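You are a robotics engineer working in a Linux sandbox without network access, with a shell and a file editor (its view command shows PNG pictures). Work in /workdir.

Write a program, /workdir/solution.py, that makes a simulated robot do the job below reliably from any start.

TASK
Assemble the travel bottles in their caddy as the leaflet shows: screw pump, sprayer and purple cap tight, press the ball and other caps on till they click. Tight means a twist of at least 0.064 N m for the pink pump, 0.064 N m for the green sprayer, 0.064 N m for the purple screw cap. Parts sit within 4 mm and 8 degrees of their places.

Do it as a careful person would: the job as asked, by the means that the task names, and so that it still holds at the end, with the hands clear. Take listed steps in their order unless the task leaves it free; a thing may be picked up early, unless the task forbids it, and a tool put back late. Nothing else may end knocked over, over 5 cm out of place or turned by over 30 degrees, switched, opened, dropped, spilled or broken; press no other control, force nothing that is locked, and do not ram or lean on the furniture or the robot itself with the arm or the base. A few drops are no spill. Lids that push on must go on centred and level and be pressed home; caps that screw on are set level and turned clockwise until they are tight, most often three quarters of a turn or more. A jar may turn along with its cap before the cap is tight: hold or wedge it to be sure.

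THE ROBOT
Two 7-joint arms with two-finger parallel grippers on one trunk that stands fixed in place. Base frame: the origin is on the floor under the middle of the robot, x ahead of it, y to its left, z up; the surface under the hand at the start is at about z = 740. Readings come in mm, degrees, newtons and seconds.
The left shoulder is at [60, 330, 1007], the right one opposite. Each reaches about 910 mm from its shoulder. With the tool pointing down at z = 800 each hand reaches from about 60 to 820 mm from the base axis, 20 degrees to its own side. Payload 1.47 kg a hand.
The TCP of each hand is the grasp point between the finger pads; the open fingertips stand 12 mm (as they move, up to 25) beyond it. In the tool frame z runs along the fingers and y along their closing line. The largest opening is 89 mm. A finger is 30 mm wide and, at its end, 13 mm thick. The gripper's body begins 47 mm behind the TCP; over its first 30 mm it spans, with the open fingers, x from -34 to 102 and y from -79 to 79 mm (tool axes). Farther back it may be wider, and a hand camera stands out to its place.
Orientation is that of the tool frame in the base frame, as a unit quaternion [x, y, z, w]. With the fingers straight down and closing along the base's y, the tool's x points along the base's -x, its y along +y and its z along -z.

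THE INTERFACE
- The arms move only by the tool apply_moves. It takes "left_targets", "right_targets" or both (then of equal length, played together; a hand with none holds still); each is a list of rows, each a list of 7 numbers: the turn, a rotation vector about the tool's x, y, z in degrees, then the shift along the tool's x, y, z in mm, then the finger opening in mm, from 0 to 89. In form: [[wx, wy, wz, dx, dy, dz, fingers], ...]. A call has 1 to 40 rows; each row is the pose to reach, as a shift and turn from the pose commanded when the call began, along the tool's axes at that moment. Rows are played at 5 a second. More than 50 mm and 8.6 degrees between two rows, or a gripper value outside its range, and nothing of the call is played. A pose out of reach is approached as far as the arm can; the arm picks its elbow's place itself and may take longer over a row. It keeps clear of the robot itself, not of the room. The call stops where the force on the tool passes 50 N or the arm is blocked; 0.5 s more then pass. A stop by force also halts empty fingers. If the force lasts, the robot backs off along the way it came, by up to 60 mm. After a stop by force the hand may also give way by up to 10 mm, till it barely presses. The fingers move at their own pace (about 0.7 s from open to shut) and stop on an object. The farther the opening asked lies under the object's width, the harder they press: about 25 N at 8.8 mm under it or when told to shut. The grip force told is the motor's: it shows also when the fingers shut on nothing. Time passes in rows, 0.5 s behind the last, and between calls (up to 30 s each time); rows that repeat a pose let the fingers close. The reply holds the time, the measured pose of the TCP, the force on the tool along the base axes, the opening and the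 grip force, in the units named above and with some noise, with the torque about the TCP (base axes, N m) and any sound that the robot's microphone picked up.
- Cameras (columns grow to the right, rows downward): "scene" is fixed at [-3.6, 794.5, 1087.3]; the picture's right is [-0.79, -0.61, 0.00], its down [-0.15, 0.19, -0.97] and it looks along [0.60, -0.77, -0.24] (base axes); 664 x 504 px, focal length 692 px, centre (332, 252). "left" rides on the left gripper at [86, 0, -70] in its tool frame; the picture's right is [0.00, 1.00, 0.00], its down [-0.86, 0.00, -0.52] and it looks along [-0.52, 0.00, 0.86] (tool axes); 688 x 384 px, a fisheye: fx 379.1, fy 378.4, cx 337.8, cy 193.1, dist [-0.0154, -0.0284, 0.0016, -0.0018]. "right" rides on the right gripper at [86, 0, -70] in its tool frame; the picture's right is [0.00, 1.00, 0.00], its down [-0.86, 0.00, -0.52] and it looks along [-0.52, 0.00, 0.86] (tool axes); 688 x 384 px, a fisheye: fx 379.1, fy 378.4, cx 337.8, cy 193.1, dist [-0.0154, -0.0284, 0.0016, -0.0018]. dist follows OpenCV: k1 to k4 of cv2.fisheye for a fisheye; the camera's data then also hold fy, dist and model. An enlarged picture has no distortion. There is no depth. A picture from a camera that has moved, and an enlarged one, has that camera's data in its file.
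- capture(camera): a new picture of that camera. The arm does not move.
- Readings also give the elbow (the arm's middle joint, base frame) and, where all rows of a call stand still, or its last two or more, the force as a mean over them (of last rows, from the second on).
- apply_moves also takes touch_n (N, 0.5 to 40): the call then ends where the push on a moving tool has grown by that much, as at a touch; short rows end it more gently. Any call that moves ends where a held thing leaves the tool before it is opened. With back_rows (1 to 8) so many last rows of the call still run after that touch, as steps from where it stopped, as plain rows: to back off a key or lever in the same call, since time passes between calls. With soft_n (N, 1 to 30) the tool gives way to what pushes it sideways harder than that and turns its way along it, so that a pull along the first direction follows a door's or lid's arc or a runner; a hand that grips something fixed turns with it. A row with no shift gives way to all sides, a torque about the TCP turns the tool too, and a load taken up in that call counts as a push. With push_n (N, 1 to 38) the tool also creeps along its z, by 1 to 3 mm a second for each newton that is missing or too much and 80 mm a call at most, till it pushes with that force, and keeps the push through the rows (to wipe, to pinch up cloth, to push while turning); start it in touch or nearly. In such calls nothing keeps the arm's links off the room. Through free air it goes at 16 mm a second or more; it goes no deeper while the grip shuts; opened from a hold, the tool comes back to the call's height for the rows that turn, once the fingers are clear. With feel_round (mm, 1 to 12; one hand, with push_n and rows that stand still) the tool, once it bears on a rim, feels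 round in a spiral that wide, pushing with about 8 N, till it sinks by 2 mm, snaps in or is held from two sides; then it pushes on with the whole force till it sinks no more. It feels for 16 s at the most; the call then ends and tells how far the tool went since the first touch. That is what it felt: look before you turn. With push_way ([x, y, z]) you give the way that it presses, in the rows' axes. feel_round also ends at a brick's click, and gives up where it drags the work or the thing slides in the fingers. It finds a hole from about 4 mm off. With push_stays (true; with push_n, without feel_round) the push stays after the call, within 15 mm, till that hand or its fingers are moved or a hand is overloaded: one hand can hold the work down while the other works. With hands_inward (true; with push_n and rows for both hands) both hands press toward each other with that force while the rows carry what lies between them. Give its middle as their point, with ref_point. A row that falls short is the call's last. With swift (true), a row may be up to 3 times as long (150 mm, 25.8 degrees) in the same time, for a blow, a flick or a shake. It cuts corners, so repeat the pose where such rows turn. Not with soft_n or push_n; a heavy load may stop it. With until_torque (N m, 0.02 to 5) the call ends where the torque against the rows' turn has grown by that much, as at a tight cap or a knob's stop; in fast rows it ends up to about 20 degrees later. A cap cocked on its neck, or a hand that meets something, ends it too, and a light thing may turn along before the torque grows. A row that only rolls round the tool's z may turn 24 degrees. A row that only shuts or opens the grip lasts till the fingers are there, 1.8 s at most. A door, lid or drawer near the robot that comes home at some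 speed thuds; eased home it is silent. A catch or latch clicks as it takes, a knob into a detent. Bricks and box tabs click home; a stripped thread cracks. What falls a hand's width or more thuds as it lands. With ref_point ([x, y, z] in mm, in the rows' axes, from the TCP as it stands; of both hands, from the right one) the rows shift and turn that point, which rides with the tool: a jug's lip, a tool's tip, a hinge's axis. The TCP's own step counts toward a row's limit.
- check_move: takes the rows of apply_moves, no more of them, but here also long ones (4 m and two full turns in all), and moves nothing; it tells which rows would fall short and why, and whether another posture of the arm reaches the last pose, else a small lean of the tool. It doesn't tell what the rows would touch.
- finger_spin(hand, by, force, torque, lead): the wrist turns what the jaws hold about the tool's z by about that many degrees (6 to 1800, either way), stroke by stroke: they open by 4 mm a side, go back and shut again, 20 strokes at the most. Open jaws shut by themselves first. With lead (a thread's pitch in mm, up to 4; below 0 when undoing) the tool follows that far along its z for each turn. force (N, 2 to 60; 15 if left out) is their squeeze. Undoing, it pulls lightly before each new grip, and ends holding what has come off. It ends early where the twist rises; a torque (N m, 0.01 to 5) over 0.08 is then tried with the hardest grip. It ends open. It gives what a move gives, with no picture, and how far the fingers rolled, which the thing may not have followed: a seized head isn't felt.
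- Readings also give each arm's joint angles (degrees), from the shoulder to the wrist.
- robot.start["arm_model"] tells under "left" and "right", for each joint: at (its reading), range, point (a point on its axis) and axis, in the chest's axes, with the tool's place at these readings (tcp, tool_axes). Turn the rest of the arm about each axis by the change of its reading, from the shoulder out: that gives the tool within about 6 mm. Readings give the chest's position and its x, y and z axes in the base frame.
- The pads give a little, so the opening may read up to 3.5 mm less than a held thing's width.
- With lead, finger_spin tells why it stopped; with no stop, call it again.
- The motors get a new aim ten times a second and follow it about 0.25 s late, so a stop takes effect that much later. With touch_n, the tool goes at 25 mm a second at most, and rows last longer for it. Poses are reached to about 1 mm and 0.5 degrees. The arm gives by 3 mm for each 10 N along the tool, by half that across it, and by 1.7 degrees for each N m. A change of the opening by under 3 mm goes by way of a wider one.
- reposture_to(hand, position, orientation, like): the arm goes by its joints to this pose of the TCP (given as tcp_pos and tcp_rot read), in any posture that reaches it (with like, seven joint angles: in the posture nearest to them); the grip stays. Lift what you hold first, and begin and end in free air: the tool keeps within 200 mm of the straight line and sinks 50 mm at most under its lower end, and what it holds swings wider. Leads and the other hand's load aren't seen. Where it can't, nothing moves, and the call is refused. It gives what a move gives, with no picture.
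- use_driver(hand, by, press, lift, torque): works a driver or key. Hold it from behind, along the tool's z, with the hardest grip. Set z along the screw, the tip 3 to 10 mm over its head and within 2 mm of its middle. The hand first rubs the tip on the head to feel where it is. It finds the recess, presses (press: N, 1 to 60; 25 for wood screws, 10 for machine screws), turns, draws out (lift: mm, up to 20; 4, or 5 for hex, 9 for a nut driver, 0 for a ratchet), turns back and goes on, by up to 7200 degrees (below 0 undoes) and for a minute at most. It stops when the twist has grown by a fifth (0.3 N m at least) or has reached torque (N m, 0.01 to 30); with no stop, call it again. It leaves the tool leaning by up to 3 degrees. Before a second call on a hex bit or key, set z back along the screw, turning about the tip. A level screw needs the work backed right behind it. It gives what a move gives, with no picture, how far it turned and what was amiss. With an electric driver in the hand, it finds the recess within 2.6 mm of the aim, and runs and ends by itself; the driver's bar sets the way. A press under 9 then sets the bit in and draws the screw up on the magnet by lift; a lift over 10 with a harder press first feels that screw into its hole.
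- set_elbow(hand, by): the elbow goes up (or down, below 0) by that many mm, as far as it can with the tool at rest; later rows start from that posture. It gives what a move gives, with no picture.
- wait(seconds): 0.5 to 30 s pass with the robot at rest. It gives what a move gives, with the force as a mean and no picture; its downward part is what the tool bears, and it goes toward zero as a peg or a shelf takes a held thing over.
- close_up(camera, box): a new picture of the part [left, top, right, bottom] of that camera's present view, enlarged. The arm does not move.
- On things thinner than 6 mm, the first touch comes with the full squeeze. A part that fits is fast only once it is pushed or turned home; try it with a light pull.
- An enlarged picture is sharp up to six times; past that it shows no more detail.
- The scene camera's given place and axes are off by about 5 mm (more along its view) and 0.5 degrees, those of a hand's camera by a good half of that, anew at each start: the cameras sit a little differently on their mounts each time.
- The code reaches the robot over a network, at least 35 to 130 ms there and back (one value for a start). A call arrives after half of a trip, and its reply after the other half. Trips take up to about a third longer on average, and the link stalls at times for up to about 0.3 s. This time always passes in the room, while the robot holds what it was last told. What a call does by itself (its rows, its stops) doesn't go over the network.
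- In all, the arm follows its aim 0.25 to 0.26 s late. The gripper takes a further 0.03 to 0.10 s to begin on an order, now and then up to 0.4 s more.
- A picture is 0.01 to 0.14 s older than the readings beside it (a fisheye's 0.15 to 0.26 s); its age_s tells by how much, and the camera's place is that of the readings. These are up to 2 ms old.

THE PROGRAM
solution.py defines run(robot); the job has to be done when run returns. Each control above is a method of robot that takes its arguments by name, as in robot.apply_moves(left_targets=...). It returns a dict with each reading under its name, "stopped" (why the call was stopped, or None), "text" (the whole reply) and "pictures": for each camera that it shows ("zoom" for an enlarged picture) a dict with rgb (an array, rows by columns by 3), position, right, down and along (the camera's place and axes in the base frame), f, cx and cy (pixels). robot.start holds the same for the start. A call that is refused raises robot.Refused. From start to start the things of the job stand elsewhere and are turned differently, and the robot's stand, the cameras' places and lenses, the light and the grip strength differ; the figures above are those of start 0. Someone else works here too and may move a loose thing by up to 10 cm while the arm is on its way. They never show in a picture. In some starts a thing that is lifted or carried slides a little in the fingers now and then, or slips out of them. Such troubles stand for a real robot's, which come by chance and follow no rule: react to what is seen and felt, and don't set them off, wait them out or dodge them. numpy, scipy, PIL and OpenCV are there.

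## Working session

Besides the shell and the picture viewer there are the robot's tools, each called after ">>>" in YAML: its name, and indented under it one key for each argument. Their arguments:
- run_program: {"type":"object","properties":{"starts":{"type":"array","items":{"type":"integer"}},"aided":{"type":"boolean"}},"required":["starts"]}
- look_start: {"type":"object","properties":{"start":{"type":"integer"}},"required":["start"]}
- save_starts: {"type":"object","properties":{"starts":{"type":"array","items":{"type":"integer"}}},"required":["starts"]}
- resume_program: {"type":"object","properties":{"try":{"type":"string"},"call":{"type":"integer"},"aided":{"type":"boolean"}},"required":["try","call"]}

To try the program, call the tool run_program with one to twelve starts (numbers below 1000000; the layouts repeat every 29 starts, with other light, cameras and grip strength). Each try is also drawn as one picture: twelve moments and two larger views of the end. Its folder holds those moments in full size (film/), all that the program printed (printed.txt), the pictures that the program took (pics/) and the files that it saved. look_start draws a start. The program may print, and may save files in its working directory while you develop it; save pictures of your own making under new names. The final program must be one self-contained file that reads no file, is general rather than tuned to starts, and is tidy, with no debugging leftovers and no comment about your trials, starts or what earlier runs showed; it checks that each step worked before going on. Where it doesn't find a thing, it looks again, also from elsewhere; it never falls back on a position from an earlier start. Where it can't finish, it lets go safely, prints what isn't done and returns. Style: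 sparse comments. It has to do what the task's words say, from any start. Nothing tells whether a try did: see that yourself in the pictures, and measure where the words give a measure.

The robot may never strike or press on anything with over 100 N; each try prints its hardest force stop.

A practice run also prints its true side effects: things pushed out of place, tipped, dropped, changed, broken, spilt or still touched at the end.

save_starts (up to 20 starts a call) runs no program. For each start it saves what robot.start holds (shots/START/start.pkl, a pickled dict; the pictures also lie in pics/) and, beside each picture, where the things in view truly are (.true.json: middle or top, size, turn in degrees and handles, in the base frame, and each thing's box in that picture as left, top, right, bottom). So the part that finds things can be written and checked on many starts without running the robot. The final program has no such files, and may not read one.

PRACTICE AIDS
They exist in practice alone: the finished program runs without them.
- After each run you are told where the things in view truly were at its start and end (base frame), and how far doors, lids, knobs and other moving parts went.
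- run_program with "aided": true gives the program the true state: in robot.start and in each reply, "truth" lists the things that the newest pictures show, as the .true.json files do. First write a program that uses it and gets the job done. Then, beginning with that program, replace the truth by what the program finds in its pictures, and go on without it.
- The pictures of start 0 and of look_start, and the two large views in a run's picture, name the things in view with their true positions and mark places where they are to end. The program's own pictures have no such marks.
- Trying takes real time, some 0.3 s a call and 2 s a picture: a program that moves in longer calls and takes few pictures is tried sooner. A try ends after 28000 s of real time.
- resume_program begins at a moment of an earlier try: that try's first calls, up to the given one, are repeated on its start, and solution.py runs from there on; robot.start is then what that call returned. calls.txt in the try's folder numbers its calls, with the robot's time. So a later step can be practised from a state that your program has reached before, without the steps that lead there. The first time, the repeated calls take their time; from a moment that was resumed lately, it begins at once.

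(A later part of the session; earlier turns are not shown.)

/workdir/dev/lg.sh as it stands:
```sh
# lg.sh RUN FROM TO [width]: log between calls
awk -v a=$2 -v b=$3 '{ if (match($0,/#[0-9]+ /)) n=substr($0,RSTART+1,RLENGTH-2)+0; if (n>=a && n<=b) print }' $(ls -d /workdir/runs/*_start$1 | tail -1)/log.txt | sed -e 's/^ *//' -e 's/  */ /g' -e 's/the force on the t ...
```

```bash
cd /workdir/dev; sh lg.sh 120 301 337 210 | grep -v "^= \|^> check_\|check \[" | grep "fit\|push_n\|route"; cat show.py; ls /workdir/runs/020_start120 /workdir/runs/020_start120/film
```

```text
> route left [526.3 7.5 914.5] yaw39/lean55
fit green sprayer [309] like 0.13 moved [ 0.1 -0.1 0.2] p[512.7 -2.7 892.8] tilt 3.1 az 39 ERR[0.5 0.1 0.3] truetilt 0
fit caddy [305, 309] like 0.59 moved [-0.6 0.1 0. ] p[512.5 -3.2 747.1] tilt 0.0 az -85 ERR[-0.5 -2.2 -0.9] truetilt 0
fit green bottle [305, 309] like 0.53 moved [-0.7 -0.3 0. ] p[511.5 -3.6 751.1] tilt 0.0 az 0 ERR[-1.5 -2.6 -0.9] truetilt 0
#312 l 18 {'push_n': 4.0} t386 [525.4 7.5 848.2] F [ 0.2 -0.2 3.8] Tz 0.01 w 24.9 g 28.2 j [ 164 -66 -124 74 0 84 68] 
#313 l 5 {'push_n': 5.0, 'feel_round': 3.0} t403 [523.5 7.6 848.8] F [1.2 1. 5.9] Tz -0.08 w 24.9 g 28.1 j [ 162 -66 -122 77 -1 81 70] ['the left tool went since the first touch: [-2.0, 0.2, 0.5]']
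> route left [508.9 13.6 914.5] yaw99/lean55
> route left [525.1 7.2 914.5] yaw39/lean55
fit green sprayer [328] like 0.14 moved [ 0.1 -0.1 0.4] p[510.9 -4. 894. ] tilt 3.1 az 41 ERR[ 0.6 -0.2 0.5] truetilt 0
fit caddy [324, 328] like 0.56 moved [0.2 0.2 0. ] p[512.7 -3. 747.1] tilt 0.0 az -85 ERR[ 0.7 -2. -0.9] truetilt 0
fit green bottle [324, 328] like 0.49 moved [-0.2 -0. 0. ] p[511.5 -3.4 751.1] tilt 0.0 az 0 ERR[-1.5 -2.4 -0.9] truetilt 0
#331 l 18 {'push_n': 4.0} t430 [525.2 6.8 848.5] F [1.3 0.3 3.9] Tz 0.0 w 24.9 g 28.2 j [ 164 -66 -124 74 0 83 68] 
#332 l 5 {'push_n': 5.0, 'feel_round': 3.0} t446 [523.9 8.2 848.3] F [ 1. -1.2 6.3] Tz 0.02 w 24.9 g 27.9 j [ 163 -66 -122 76 -2 82 70] ['the left tool went since the first touch: [-1.3, 1.6, -0.1]']
import sys,pickle,glob,cv2,numpy as np
sys.path.insert(0,'/workdir/dev'); from cat import cat
def rundir(r): return sorted(glob.glob(f'/workdir/runs/*{r}' if 'start' in r else f'/workdir/runs/*_start{r}'))[-1]
def meta(d):
    m=pickle.load(open(d+'/meta.pkl','rb')); files=sorted((f for f in glob.glob(d+'/pics/*.png') if 'scene' not in f),key=lambda f:(int(f.split('/')[-1].split('_')[0]),f))
    assert len(files)==len(m['views']),(len(files),len(m['views']))
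    for v,f in zip(m['views'],files): v['file']=f
    return m
if __name__=='__main__':
    ims=[]; d=None
    for a in sys.argv[3:]:
        if a.startswith('s'): d=rundir(a[1:] if 'start' not in a else a[1:]); M={v['n']:v for v in meta(d)['views']}; continue
        n=int(a); im=cv2.imread(M[n]['file']); s=int(sys.argv[2])/max(im.shape[:2]); im=cv2.resize(im,None,fx=s,fy=s,interpolation=cv2.INTER_AREA if s<1 else cv2.INTER_CUBIC)
        marks=M[n]['marks']
        for k,m in enumerate(marks):
            for u in m.astype(float): cv2.circle(im,tuple((((u+.5)*s-.5)*16).astype(int).tolist()),14,[(0,0,255),(0,255,255),(255,255,0),(0,255,0)][(len(marks)-1-k)%4],-1,cv2.LINE_AA,4)
        cv2.putText(im,a,(4,16),0,.6,(255,255,255),2); ims.append(im)
    cat('/workdir/dev/v.png',ims,int(sys.argv[1]),1)
/workdir/runs/020_start120:
calls.txt
film
film.png
log.txt
meta.pkl
pics
printed.txt
solution.py

/workdir/runs/020_start120/film:
00_0s.png
01_23s.png
02_56s.png
03_84s.png
04_109s.png
05_138s.png
06_167s.png
07_208s.png
08_258s.png
09_322s.png
10_379s.png
11_456s.png
```

```bash
cd /workdir/dev; python3 show.py 2 520 s120 284 288 303 307
```

```text
Traceback (most recent call last):
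  File "/workdir/dev/show.py", line 13, in <module>
    n=int(a); im=cv2.imread(M[n]['file']); s=int(sys.argv[2])/max(im.shape[:2]); im=cv2.resize(im,None,fx=s,fy=s,interpolation=cv2.INTER_AREA if s<1 else cv2.INTER_CUBIC)
                            ~^^^
KeyError: 303
```

```bash
cd /workdir/dev; python3 show.py 2 560 s120 284 288 305 309
```

```text
(no output)
```

View /workdir/dev/v.png

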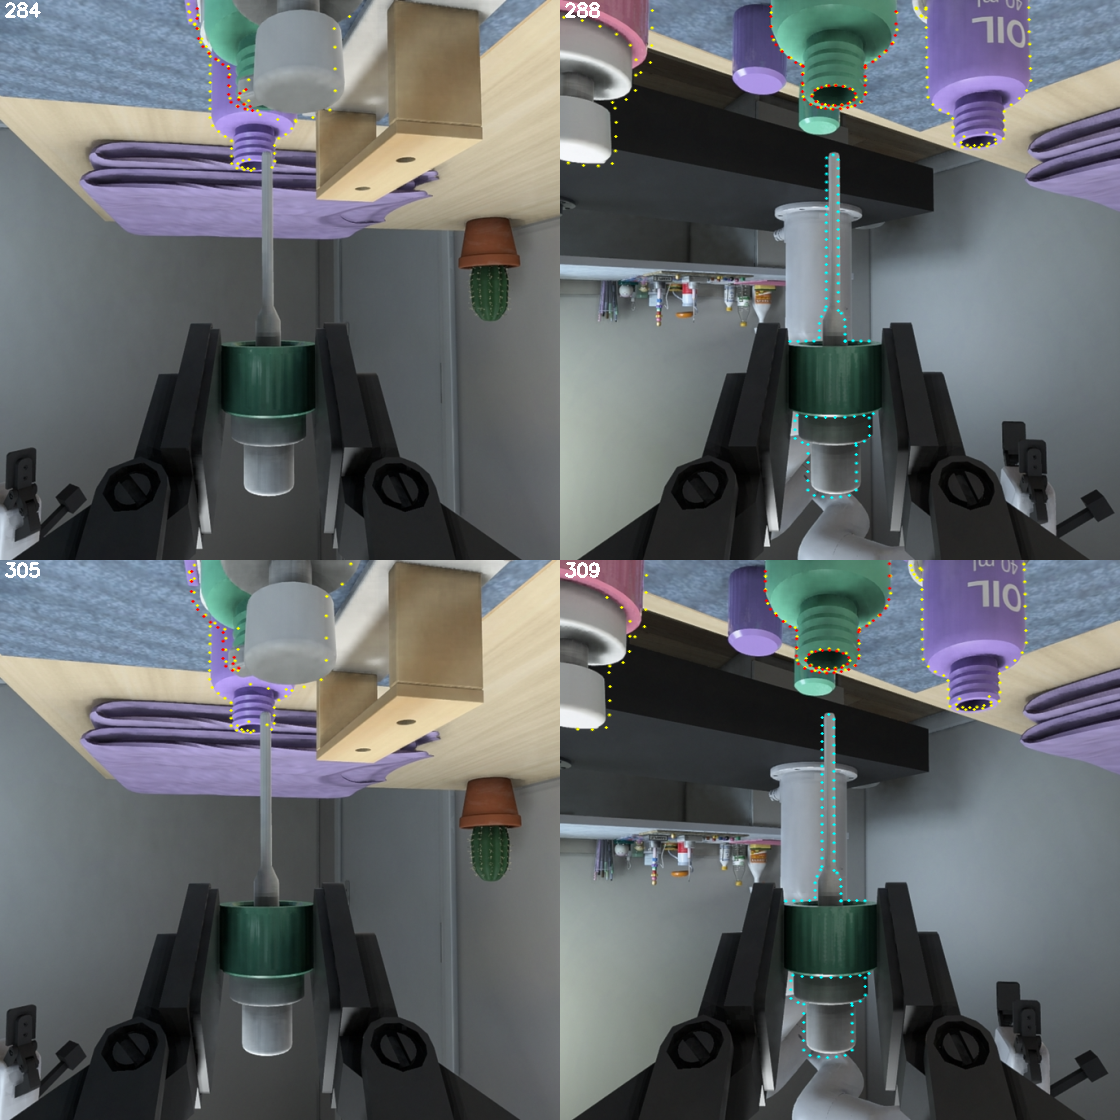

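```bash
cd /workdir/runs; for d in 020_*; do echo "== $d"; grep -B1 "= check_load" $d/log.txt | grep -v "^--" | paste - - | awk '{s=$0; sub(/.*fit /,"",s); n=s; sub(/ \[.*/,"",n); l=s; sub(/.*like /,"",l); l=substr(l,1,4); e=s; sub(/.*ERR/,"",e); sub(/ truetilt.*/,"",e); gsub(/ +/," ",e); c=s; sub(/.*check_load /,"",c); sub(/ cpu.*/,"",c); printf "%s %s %s s%s; ", substr(n,1,9), l, e, c}'; echo; done
```

```text
== 020_start116
pink bott 0.53 [-0.7 -0.7 0.5] s1.12; purple bo 0.58 [-0.6 0.2 -0.3] s0.85; green bot 0.64 [ 0.9 -1.1 -4.1] s3.67; pink pump 0.33 [-1.4 2. 0.9] s1.10; 
== 020_start117
pink bott 0.57 [ 0.3 -1.5 2.1] s2.44; green bot 0.51 [ 0.2 -0.8 -0.2] s0.64; purple bo 0.53 [-1.1 -0.4 0.4] s1.28; 
== 020_start120
pink bott 0.58 [-1. -0.2 -0.5] s0.45; green bot 0.53 [-0.6 0.5 -0.6] s0.44; purple bo 0.55 [-1.3 0.7 -0.7] s0.31; pink pump 0.32 [ 0.1 -0.4 -0.1] s1.24; green spr 0.13 [0.2 0. 0.1] s0.00; green spr 0.13 [0.5 0.1 0.3] s0.00; green spr 0.14 [ 0.6 -0.2 0.5] s0.00; 
== 020_start123
pink bott 0.58 [ 0.5 0.1 -0.4] s1.17; green bot 0.50 [-0.5 -0.8 -0.7] s0.86; purple bo 0.55 [-0.2 -0.3 -1.1] s0.60; pink pump 0.37 [1.1 1.7 0.6] s3.38; pink pump 0.37 [ 1. 1.4 -0.2] s0.66; green spr 0.19 [ 0.8 -0.5 0. ] s0.00; roller ba 0.52 [-0.2 -0.9 -1.4] s1.84; purple sc 0.53 [-0. -0.8 -1.1] s1.05; pink cap 0.47 [-0.2 -1.3 -0.3] s1.01; green cap 0.59 [ 0.4 -1. -0.4] s0.45; 
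== 020_start126
pink bott 0.52 [-0.3 -1.2 0. ] s0.37; green bot 0.51 [-0.3 -1.6 1.1] s1.14; purple bo 0.54 [-0.7 -1.6 -0.1] s0.71; pink pump 0.25 [ 0.2 -0.2 0.3] s2.19; 
== 020_start129
pink bott 0.55 [-0.3 -0.8 -0.2] s0.78; green bot 0.49 [ 0.3 -1.3 0.4] s0.99; purple bo 0.48 [-0.1 -0.5 0.5] s0.92; pink pump 0.50 [ 1.1 -0.2 0.3] s0.68; 
== 020_start138
pink bott 0.63 [ 0.3 -0.3 -0.5] s0.98; green bot 0.55 [ 0. -0.4 0.1] s1.61; purple bo 0.57 [ 0.4 0. -0.4] s1.55; green spr 0.15 [ 1.3 -0.8 -0.6] s0.00; pink pump 0.21 [ 0.1 -1.1 -0.2] s0.38; roller ba 0.51 [-0.6 -1.3 -2.1] s1.69; roller ba 0.48 [-0.4 -1.6 -2. ] s0.63; purple sc 0.46 [-0.2 -0.3 -1.3] s0.89; green cap 0.60 [ 0.2 -0.1 -0.7] s1.66; pink cap 0.61 [-0.7 -1. -1.4] s0.40; 
== 020_start142
pink bott 0.66 [-0.7 -0. -0.6] s0.49; green bot 0.59 [-0.5 -0.5 -0.2] s0.73; purple bo 0.59 [-0.5 -0.2 -0. ] s0.82; pink pump 0.30 [-0.4 -0.4 0.5] s1.81; green spr 0.39 [-0.5 -0.1 0.5] s6.82; green spr 0.25 [ 0.3 -0.2 -0.1] s1.26; roller ba 0.43 [-1.8 0.7 -1. ] s1.15; purple sc 0.47 [-0.7 0.5 0.6] s0.51; green cap 0.56 [-0.6 -0.2 -0.7] s1.02; pink cap 0.58 [-0.4 -0.5 -1.1] s1.21; 
```

```bash
cd /workdir/dev; sh lg.sh 126 285 326 200 | grep -v "^= \|^> check_\|check \[" | head -60
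```

```text
#285 l 3 t389 [414.4 321.2 871.9] F [0.1 0.2 0.4] Tz 0.01 w 34.8 g 0.1 j [ -6 -14 8 149 3 45 -3] 
fit caddy [284, 287] like 0.51 moved [ 0.6 -1.5 -0. ] p[435.6 263. 747.7] tilt 0.0 az -67 ERR[-0.4 -1. -0.3] truetilt 0
fit pink bottle [284, 287] like 0.48 moved [-0.7 -1.4 -0. ] p[411.9 318.7 751.7] tilt 0.0 az -0 ERR[-0.1 -1.3 -0.3] truetilt 0
fit pink pump [284, 287] like 0.47 moved [-0.1 -0.1 -1.3] p[411.7 318.6 814.8] tilt 0.3 az 0 ERR[-0.3 -1.4 -0.7] truetilt 0
#288 l 1 t392 [414.4 321.4 892.8] F [-0.7 0.2 -0.3] Tz 0.01 w 34.8 g 0.1 j [ -6 -17 7 147 3 49 -3] 
> fetch (green sprayer)
> plan green sprayer
> study green sprayer None
> examine right green sprayer 
> route left [ 260. 520. 1060.] yaw44/lean0
#290 l 9 t396 [ 260.4 519.9 1060.5] F [-0.2 -0.9 0.6] Tz 0.0 w 34.8 g 0.0 j [-29 -41 -10 136 -7 85 8] 
> route right [ 518. -102.4 890.2] yaw26/lean0
#292 r 13 t400 [ 517.5 -102.1 888. ] F [ 0.5 -0.6 0.4] Tz -0.01 w 34.7 g 0.1 j [-98 -25 118 114 26 57 -18] 
> route right [ 487.8 -117.4 885.8] yaw-41/lean15
#296 r 6 t403 [ 487.3 -117.7 885.2] F [ 0.5 -0.1 0.9] Tz -0.02 w 34.7 g 0.0 j [-62 -19 89 136 35 34 42] 
fit green sprayer [294, 298] like 0.50 moved [0.3 1. 0.6] p[ 522.7 -101.8 760.8] tilt 89.8 az 174 ERR[-0.9 -0.4 0.7] truetilt 90
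> plan green sprayer
> relay green sprayer True
> best_shelf green sprayer green sprayer True
> route right [ 260. -520. 1060.] yaw-44/lean0
#301 r 13 t416 [ 258.8 -520.3 1060. ] F [-0.6 0.1 0.1] Tz -0.02 w 34.7 g 0.1 j [-52 -40 5 136 4 84 -4] 
> take green sprayer (1.04,630,(left,left))
> route left [ 524. -101.9 833.1] yaw-6/lean0
#305 l 18 t421 [ 525.1 -102.5 834.4] F [ 0.7 -0.3 0.3] Tz 0.02 w 34.8 g 0.1 j [ 18 46 35 81 -28 62 52] 
fit green sprayer [307] like 0.51 moved [ 0.9 -0.8 -0. ] p[ 523.6 -102.6 760.8] tilt 89.8 az 174 ERR[ 0. -1.2 0.7] truetilt 90
#308 l 1 t423 [ 523.9 -102.7 806. ] F [ 0.4 0.4 -0.9] Tz -0.01 w 34.8 g 0.0 j [ 18 48 34 82 -28 59 53] 
> close_on left green sprayer [ 524.9 -102.7 778.1] yaw-6/lean0
#309 l 1 {'touch_n': 4.0} t425 [ 524.9 -102.3 778.4] F [ 0.1 0. -0.3] Tz -0.01 w 34.8 g 0.2 j [ 20 50 32 82 -30 56 54] 
#310 l 1 t426 [ 524.9 -102.2 778.3] F [ 0.7 -0.2 -0.2] Tz 0.0 w 24.2 g 21.0 j [ 19 50 32 82 -30 56 54] 
> way_out left [ 0. 0. 55.]
#311 l 3 t428 [ 525.1 -103.1 830.5] F [-0.3 0.3 -3.9] Tz 0.01 w 24.2 g 21.1 j [ 19 46 34 81 -27 61 52] 
> put_down left green sprayer
> route left [311.5 112.7 817.7] yaw-45/lean0
#314 l 13 t432 [312.2 111.7 817.4] F [-0.8 -0.1 -0.7] Tz 0.0 w 24.2 g 21.1 j [ -4 -14 48 155 18 36 -17] 
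#315 l 1 {'touch_n': 3.0} t434 [311.3 113.2 789.1] F [ 0. -0.6 -0.3] Tz 0.01 w 24.2 g 20.6 j [ -7 -7 50 157 12 28 -12] ["stopped in row 1 (left hand): the force on the tool changed by as much as was a
#316 l 14 {'push_n': 2.5} t438 [311.9 112.8 788.2] F [-0.1 -1.3 3.7] Tz 0.02 w 24.2 g 21.3 j [ -8 -7 50 157 11 28 -12] 
!! TROUBLE something is in the way of the green sprayer
> withdraw
#317 l 3 t439 [310.4 113.5 856.9] F [ 0.2 -0.9 -0.2] Tz 0.01 w 24.2 g 21.0 j [ 0 -22 43 154 21 45 -20] 
#318 r 1 t440 [ 259.1 -520.4 1060. ] F [ 0.3 0. -0.9] Tz 0.04 w 44.7 g 0.0 j [-53 -40 6 136 4 84 -5] 
> put_on left
> hover left
!! TROUBLE the green sprayer cannot be put on as it is held
> withdraw
#319 l 3 t441 [311.1 112.9 927.9] F [-1. 0. -0.4] Tz -0.01 w 24.2 g 20.9 j [ 2 -31 36 147 20 60 -21] 
#320 r 1 t442 [ 259.1 -520.3 1060. ] F [0.3 0.3 1.1] Tz -0.02 w 54.7 g 0.1 j [-53 -40 6 136 4 84 -5] 
> shelve left
> best_shelf green sprayer green sprayer True
> put_down left green sprayer
> route left [311.5 112.7 817.7] yaw-45/lean0
#323 l 3 t448 [312.3 112.1 818.3] F [0.1 0.1 0.6] Tz 0.0 w 24.2 g 21.3 j [ -3 -14 47 156 18 35 -17] 
#324 l 1 {'touch_n': 3.0} t451 [310.6 113.4 787.3] F [ 0.6 -0.6 -0.8] Tz -0.01 w 24.2 g 20.9 j [ -7 -7 50 157 11 28 -12] ["stopped in row 1 (left hand): the force on the tool changed by as much as was
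#325 l 14 {'push_n': 2.5} t454 [310.9 113.3 786.7] F [ 0.2 -0.2 0.8] Tz 0.0 w 24.2 g 20.7 j [ -7 -6 49 157 11 28 -13] 
!! TROUBLE something is in the way of the green sprayer
> withdraw
#326 l 3 t455 [310.1 113.5 856.7] F [-0.3 0.1 -0.3] Tz 0.04 w 24.2 g 21.1 j [ 0 -22 42 153 21 45 -21] 
```

```bash
cd /workdir/dev; python3 show.py 3 420 s126 294 298 307; cp v.png v1.png; ls /workdir/runs/020_start126/film; grep "found" /workdir/runs/020_start126/log.txt | cut -c1-130 | grep "rack\|sprayer\|pump\|caddy"; grep -n "take \|drag\|relay" /workdir/runs/020_start126/log.txt | grep ">" | cut -c1-100
```

```text
00_0s.png
01_23s.png
02_52s.png
03_77s.png
04_107s.png
05_141s.png
06_187s.png
07_226s.png
08_279s.png
09_347s.png
10_413s.png
11_503s.png
     found rack p[ 469.9 -100.1  747.7] tilt 0.0 az -90 ERR[-0.1 -0.1 -0.3] truetilt 0
     found caddy p[432.8 299.4 747.7] tilt 0.0 az -64 ERR[-0.2 -0.6 -0.3] truetilt 0
     found pink pump p[533.8 227.7 755.5] tilt 105.6 az 33 ERR[-0.6 -1.1  0. ] truetilt 105
     found green sprayer p[ 522.4 -103.   760.2] tilt 90.1 az 173 ERR[-1.2  0.2 -0.7] truetilt 90
38: > drag (caddy,caddy,caddy,caddy)
68: > take pink bottle (0.00,19,(left,left))
125: > take green bottle (0.00,18,(left,left))
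178: > take purple bottle (0.00,19,(left,left))
235: > relay pink pump True
245:  > take pink pump (4.80,850,(right,right))
285: > take pink pump (4.96,240,(left,left))
427: > relay green sprayer True
432:  > take green sprayer (1.04,630,(left,left))
```

View /workdir/dev/v1.png

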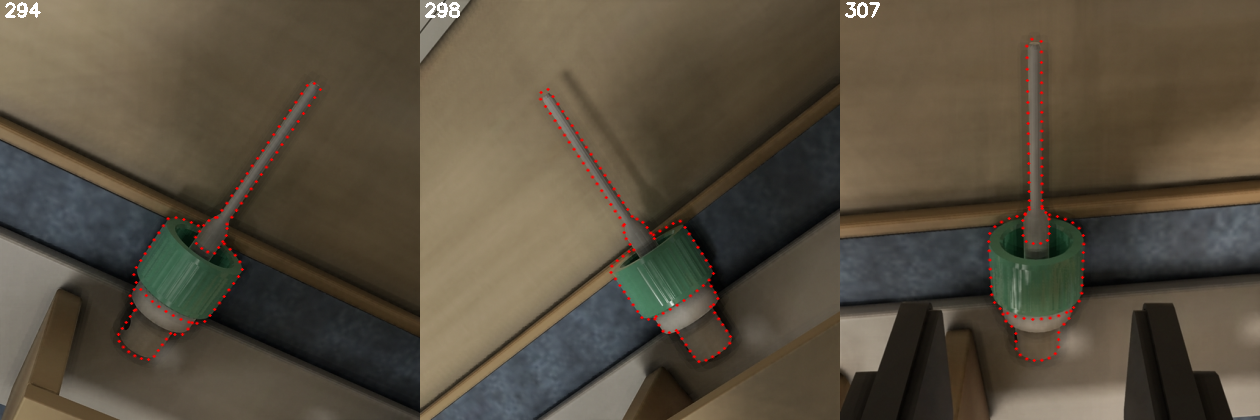

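```bash
cd /workdir/dev; sh lg.sh 129 140 157 200 | grep -v "^= \|^> check_\|check \[" | tail -12;  sh lg.sh 129 190 204 200 | grep -v "^= \|^> check_\|check \[" | tail -9; sh lg.sh 129 330 2000 130 | grep "> take\|> relay\|> put_down\|fit green sprayer\|check \[\|route.*lean[3-6]" | head -32
```

```text
fit pink pump [144, 148] like 0.72 moved [ 0.2 -0.8 1.6] p[439.2 21.1 762.7] tilt 94.0 az -86 ERR[ 0.8 -0.4 1. ] truetilt 94
> plan pink pump
> take pink pump (6.19,429,(right,right))
> route right [440.7 -0.5 834.1] yaw94/lean39
#152 r 6 t188 [441.3 -1.5 832.3] F [-0.7 0. 0.4] Tz 0.01 w 34.5 g 0.0 j [ 31 13 0 131 69 37 -121] 
fit pink pump [154] like 0.63 moved [ 0.1 0. -0. ] p[439.3 21.2 762.7] tilt 94.0 az -86 ERR[ 0.9 -0.4 1. ] truetilt 94
#155 r 1 t190 [441.1 -0.6 807.4] F [ 1.2 -0.2 -0.3] Tz 0.01 w 34.5 g 0.1 j [ 31 17 1 130 72 35 -124] 
> close_on right pink pump [440.8 -0.5 779.1] yaw94/lean39
#156 r 1 {'touch_n': 4.0} t192 [441.2 -1.3 795.2] F [0.3 0.5 0.8] Tz 0.0 w 34.5 g 0.1 j [ 33 18 -1 130 75 35 -126] ["stopped in row 1 (right hand): the force on the tool changed by as much as was aske
!! TROUBLE something is in the way to the pink pump
> withdraw
#157 l 1 t193 [ 260.1 520.2 1058.7] F [-0.2 0.1 0. ] Tz -0.01 w 53.5 g 0.1 j [-30 -41 -10 136 -6 84 7] 
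> route right [440.7 -0.5 833.8] yaw94/lean39
#199 r 6 t254 [439.5 -0.2 833.4] F [ 0.7 -0.5 -0.5] Tz 0.05 w 34.3 g 0.2 j [ -5 16 38 132 59 29 -115] 
fit pink pump [201] like 0.63 moved [ 0.3 -0.3 -0. ] p[439.4 20.9 762.4] tilt 94.0 az -86 ERR[ 1.1 -0.7 0.7] truetilt 94
#202 r 1 t257 [440.9 -1.4 805.2] F [-0.3 -0.9 -0.4] Tz 0.0 w 34.3 g 0.1 j [ -4 21 38 132 61 25 -119] 
> close_on right pink pump [440.9 -0.8 778.8] yaw94/lean39
#203 r 1 {'touch_n': 4.0} t258 [441.4 -0.6 795.3] F [-0.3 0.3 0.2] Tz 0.03 w 34.3 g 0.0 j [ -4 23 38 132 62 24 -120] ["stopped in row 1 (right hand): the force on the tool changed by as much as was as
!! TROUBLE something is in the way to the pink pump
> withdraw
#204 l 1 t259 [ 259.7 519. 1060. ] F [0. 0. 0.5] Tz 0.0 w 63.0 g 0.0 j [-25 -42 -12 136 -8 85 10] 
fit green sprayer [413, 417] like 0.69 moved [ 0.6 -0.6 1.8] p[ 348.3 -224.1 765.2] tilt 106.2 az 89 ERR[ 0.2 -0.4 1. ] truetilt 1
> relay green sprayer True
> take green sprayer (0.82,628,(left,left))
fit green sprayer [426] like 0.68 moved [-0.9 -0.2 -0. ] p[ 347.4 -224.4 765.2] tilt 106.2 az 89 ERR[-0.6 -0.6 1. ] truetilt 106
> put_down left green sprayer
fit green sprayer [441, 445] like 0.70 moved [-3.7 -1.4 2.6] p[314.8 226.7 765.4] tilt 106.1 az 180 ERR[ 1. -1.3 1.2] truetilt 106
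#446 check ["left hand would fall short: row 8, 9, 10, 11, 12, 13, 14, 15 (row 8: the arm would meet the robot's body; short by 3.
#449 check ['right hand would fall short: row 18, 19, 20, 21, 22, 23 (row 18: the arm would meet the other arm; short by 33.0 mm a
> relay green sprayer True
> take green sprayer (0.82,628,(left,left))
fit green sprayer [456] like 0.70 moved [ 0.2 -0.2 -0. ] p[315. 226.5 765.4] tilt 106.1 az 180 ERR[ 1.3 -1.5 1.2] truetilt 106
> put_down left green sprayer
fit green sprayer [471, 475] like 0.68 moved [-4.5 -0.5 2.5] p[313.9 227.6 765.3] tilt 106.2 az 179 ERR[ 0.2 -0.5 1.1] truetilt 10
#476 check ["left hand would fall short: row 8, 9, 10, 11, 12, 13, 14, 15 (row 8: the arm would meet the robot's body; short by 4.
#479 check ['right hand would fall short: row 19, 20, 21, 22, 23 (row 19: the arm would meet the other arm; short by 22.0 mm and 0
> relay green sprayer True
> take green sprayer (1.18,760,(left,left))
> route left [303.1 227.7 838.9] yaw-1/lean4
fit green sprayer [486] like 0.71 moved [ 0.9 -0.6 -0. ] p[314.8 227. 765.3] tilt 106.2 az 179 ERR[ 1. -1. 1.1] truetilt 106
> put_down left green sprayer
fit green sprayer [502, 506] like 0.70 moved [-4.2 -1.7 2.2] p[314.2 226.4 765. ] tilt 106.1 az 180 ERR[ 0.5 -0.6 0.8] truetilt 10
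#507 check ['left hand would fall short: row 8, 9, 10, 11, 12, 13, 14, 15 (row 8: joint 4 at its end (1 is at the shoulder); short
#510 check ['right hand would fall short: row 19, 20, 21, 22, 23 (row 19: the arm would meet the other arm; short by 23.0 mm and 0
> relay green sprayer True
#511 check ['right hand would fall short: row 21, 22, 23, 24, 25, 26, 27, 28, 29 (row 21: joint 7 at its end (1 is at the shoulder
#513 check ['right hand would fall short: row 21, 22, 23, 24, 25, 26, 27, 28, 29 (row 21: joint 7 at its end (1 is at the shoulder
> take green sprayer (2.26,515,(right,right))
> route right [299.1 226.5 837.4] yaw-0/lean36
fit green sprayer [519] like 0.67 moved [-0.9 0.3 -0. ] p[313.3 226.7 765. ] tilt 106.1 az 180 ERR[-0.4 -0.3 0.8] truetilt 106
> put_down right green sprayer
fit green sprayer [536, 540] like 0.72 moved [-3.9 2.1 1.2] p[312. 224.2 764.1] tilt 106.2 az 134 ERR[ 0.4 -0.3 -0.1] truetilt 106
> relay green sprayer True
```

```bash
cd /workdir/dev; sh lg.sh 123 488 505 200 | grep -v "^= \|^> check_\|check \[" | tail -14;  sh lg.sh 138 498 523 200 | grep -v "^= \|^> check_\|check \[" | grep "fit\|push\|close_on\| w 1"
```

```text
#493 r 6 t647 [ 589.5 -135.4 893. ] F [ 0.1 0.1 -0.5] Tz 0.01 w 34.9 g 0.1 j [131 -56 -94 113 -69 63 -26] 
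fit rack [491, 495] like 0.67 moved [ 0.4 -1.8 0. ] p[ 621.3 -201.1 747.5] tilt 0.0 az -90 ERR[ 0.3 -1.1 -0.5] truetilt 0
> plan roller ball
> take roller ball (3.06,32,(right,right))
> route right [ 621.3 -125.6 849.7] yaw20/lean0
#499 r 6 t652 [ 621.2 -125.6 848.8] F [ 1.5 -0.2 -0.4] Tz -0.02 w 25.1 g 0.1 j [ 152 -57 -110 90 -55 73 30] 
fit rack [501] like 0.57 moved [-1. -1.7 0. ] p[ 620. -201. 747.5] tilt 0.0 az -90 ERR[-1. -1. -0.5] truetilt 0
#502 r 1 t654 [ 619.4 -124.8 822.9] F [-0.2 0.3 -0.5] Tz 0.01 w 25.1 g 0.1 j [ 152 -58 -112 92 -57 70 32] 
> close_on right roller ball [ 619.9 -125.5 794.7] yaw20/lean0
#503 r 1 {'touch_n': 4.0} t656 [ 620.2 -125.9 795.7] F [-0.7 -0.6 -0.5] Tz 0.01 w 25.1 g 0.6 j [ 153 -60 -114 92 -59 68 32] ["stopped in row 1 (right hand): the force on the tool changed by as much as
#504 r 1 t657 [ 621.8 -124.7 802.9] F [-0.1 -0.7 11.1] Tz -0.01 w 3.3 g 19.9 j [ 153 -60 -114 92 -59 68 32] 
!! TROUBLE the fingers missed the roller ball
> withdraw
#505 l 1 t658 [ 260.8 519.5 1060.3] F [-0.4 0.1 0.6] Tz -0.01 w 44.8 g 0.1 j [ -3 -47 -26 135 -19 88 22] 
> close_on right roller ball [569. -11.9 794.6] yaw32/lean0
#502 r 1 t633 [569.8 -11.9 795.1] F [-0.5 -0.3 2. ] Tz 0.04 w 15.3 g 27.7 j [162 -98 -78 89 -98 102 38] 
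#503 r 3 t635 [569.7 -11.4 849. ] F [-0.1 0.2 -0.6] Tz 0.0 w 15.3 g 28.2 j [164 -93 -74 87 -94 106 38] 
#507 r 12 t638 [464.3 19.4 892. ] F [ 0.4 -1. 0.1] Tz 0.0 w 15.3 g 27.9 j [163 -93 -69 102 -88 112 -45] 
#511 r 5 t641 [463.8 16.5 891.1] F [0.7 0. 0.7] Tz -0.01 w 15.3 g 27.9 j [163 -93 -69 103 -88 111 44] 
fit roller ball [513] like 0.51 moved [ 0.1 -0.2 -1.1] p[462.9 15.3 853.4] tilt 3.6 az 40 ERR[-0.6 -1.3 -2.1] truetilt 1
fit caddy [509, 513] like 0.54 moved [0.7 0.2 0. ] p[468.8 76.6 747.3] tilt 0.0 az -94 ERR[ 0.8 -0.4 -0.7] truetilt 0
fit purple bottle [509, 513] like 0.70 moved [ 0.4 -0.2 0. ] p[464.6 17. 751.3] tilt 0.0 az 0 ERR[ 0.6 0. -0.7] truetilt 0
#514 r 1 t644 [464.3 16.1 891.4] F [ 0.2 -0.4 -0.6] Tz 0.0 w 15.3 g 27.8 j [160 -94 -69 106 -90 109 45] 
#515 r 1 {'touch_n': 3.0} t645 [463.6 16.1 869.4] F [-0.2 0.4 -0.6] Tz 0.0 w 15.3 g 27.7 j [159 -95 -71 108 -92 107 45] 
#516 r 2 t646 [464.1 16.9 869.9] F [0. 0.3 0. ] Tz 0.0 w 15.3 g 28.2 j [159 -95 -71 108 -92 107 45] 
#517 r 2 t647 [464.3 16.9 868.7] F [-0.8 0.1 0.4] Tz 0.0 w 15.3 g 28.0 j [159 -95 -71 108 -92 107 45] 
#518 r 2 t648 [464.3 16.9 868.7] F [ 0.1 0.3 -0.1] Tz 0.0 w 15.3 g 27.8 j [159 -95 -71 108 -92 107 45] 
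#519 r 2 t649 [464.3 16.9 868.7] F [ 0.6 -0.4 0.6] Tz -0.01 w 15.3 g 28.2 j [159 -95 -71 108 -92 107 45] 
#520 r 2 t650 [464.3 16.9 868.7] F [0.6 0.2 0. ] Tz 0.02 w 15.3 g 27.9 j [159 -95 -71 108 -92 107 45] 
#521 r 19 {'push_n': 4.0} t654 [464.8 17.5 863.5] F [-0.1 -0.5 4.4] Tz -0.01 w 15.3 g 28.1 j [159 -95 -72 109 -92 106 45] 
#522 r 5 {'push_n': 5.0, 'feel_round': 3.0} t671 [464.7 14.9 863.5] F [-0.4 1. 5.5] Tz -0.01 w 15.3 g 27.7 j [157 -91 -75 109 -89 102 46] ['the right tool went since the first touch: [0.0, -2.5, 0.1]'
```

```bash
cd /workdir/dev; python3 show.py 3 400 s129 144 154 s123 495 501 s138 509 513; grep "found" /workdir/runs/020_start129/log.txt | cut -c1-110 | head -14 | grep -v "leaflet\|basket\|shirt"; sh lg.sh 123 505 545 150 | grep "found roller\|fit rack\|fit roller\|close_on\| w 1\|touch"
```

```text
     found rack p[ 460.4 -147.8  747.9] tilt 0.0 az -95 ERR[ 0.4  0.2 -0.1] truetilt 0
     found caddy p[368.5  38.3 747.9] tilt 0.0 az -89 ERR[ 0.5  0.3 -0.1] truetilt 0
     found pink bottle p[ 274.  -120.9  748. ] tilt 0.0 az 1 ERR[0.  0.1 0. ] truetilt 0
     found green bottle p[446.  283.1 747.9] tilt 0.0 az 2 ERR[ 1.  -0.9 -0.1] truetilt 0
     found purple bottle p[298.2 132.3 747.9] tilt 0.0 az 1 ERR[ 0.2 -0.7 -0.1] truetilt 0
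     found pink pump p[439.   21.9 761. ] tilt 93.4 az -86 ERR[ 0.7  0.4 -0.7] truetilt 94
     found green sprayer p[ 347.7 -223.7  763.2] tilt 103.8 az 89 ERR[-0.4 -0.  -1.2] truetilt 106
     found roller ball p[467.4 -72.6 758.9] tilt 0.0 az 0 ERR[0.4 0.4 0.4] truetilt 0
     found purple screw cap p[280.6  43.6 748.1] tilt 0.0 az -1 ERR[ 0.6 -0.4  0.6] truetilt 0
     found green cap p[486.6  22.4 748.1] tilt 0.0 az 0 ERR[ 0.6 -0.6  0.1] truetilt 0
     found pink cap p[ 333.1 -153.9  748. ] tilt 0.0 az -2 ERR[0.1 0.1 0. ] truetilt 0
found roller ball p[ 620.9 -123.8 758.5] tilt 0.0 az 0 ERR[-1.1 1.2 -0. ] truetilt 0
fit rack [539, 543] like 0.55 moved [ 1.2 -2.4 0. ] p[ 622.2 -201.8 747.5] tilt 0.0 az -90 ERR[ 1.2 -0.8 -0.5] truetilt 0
```

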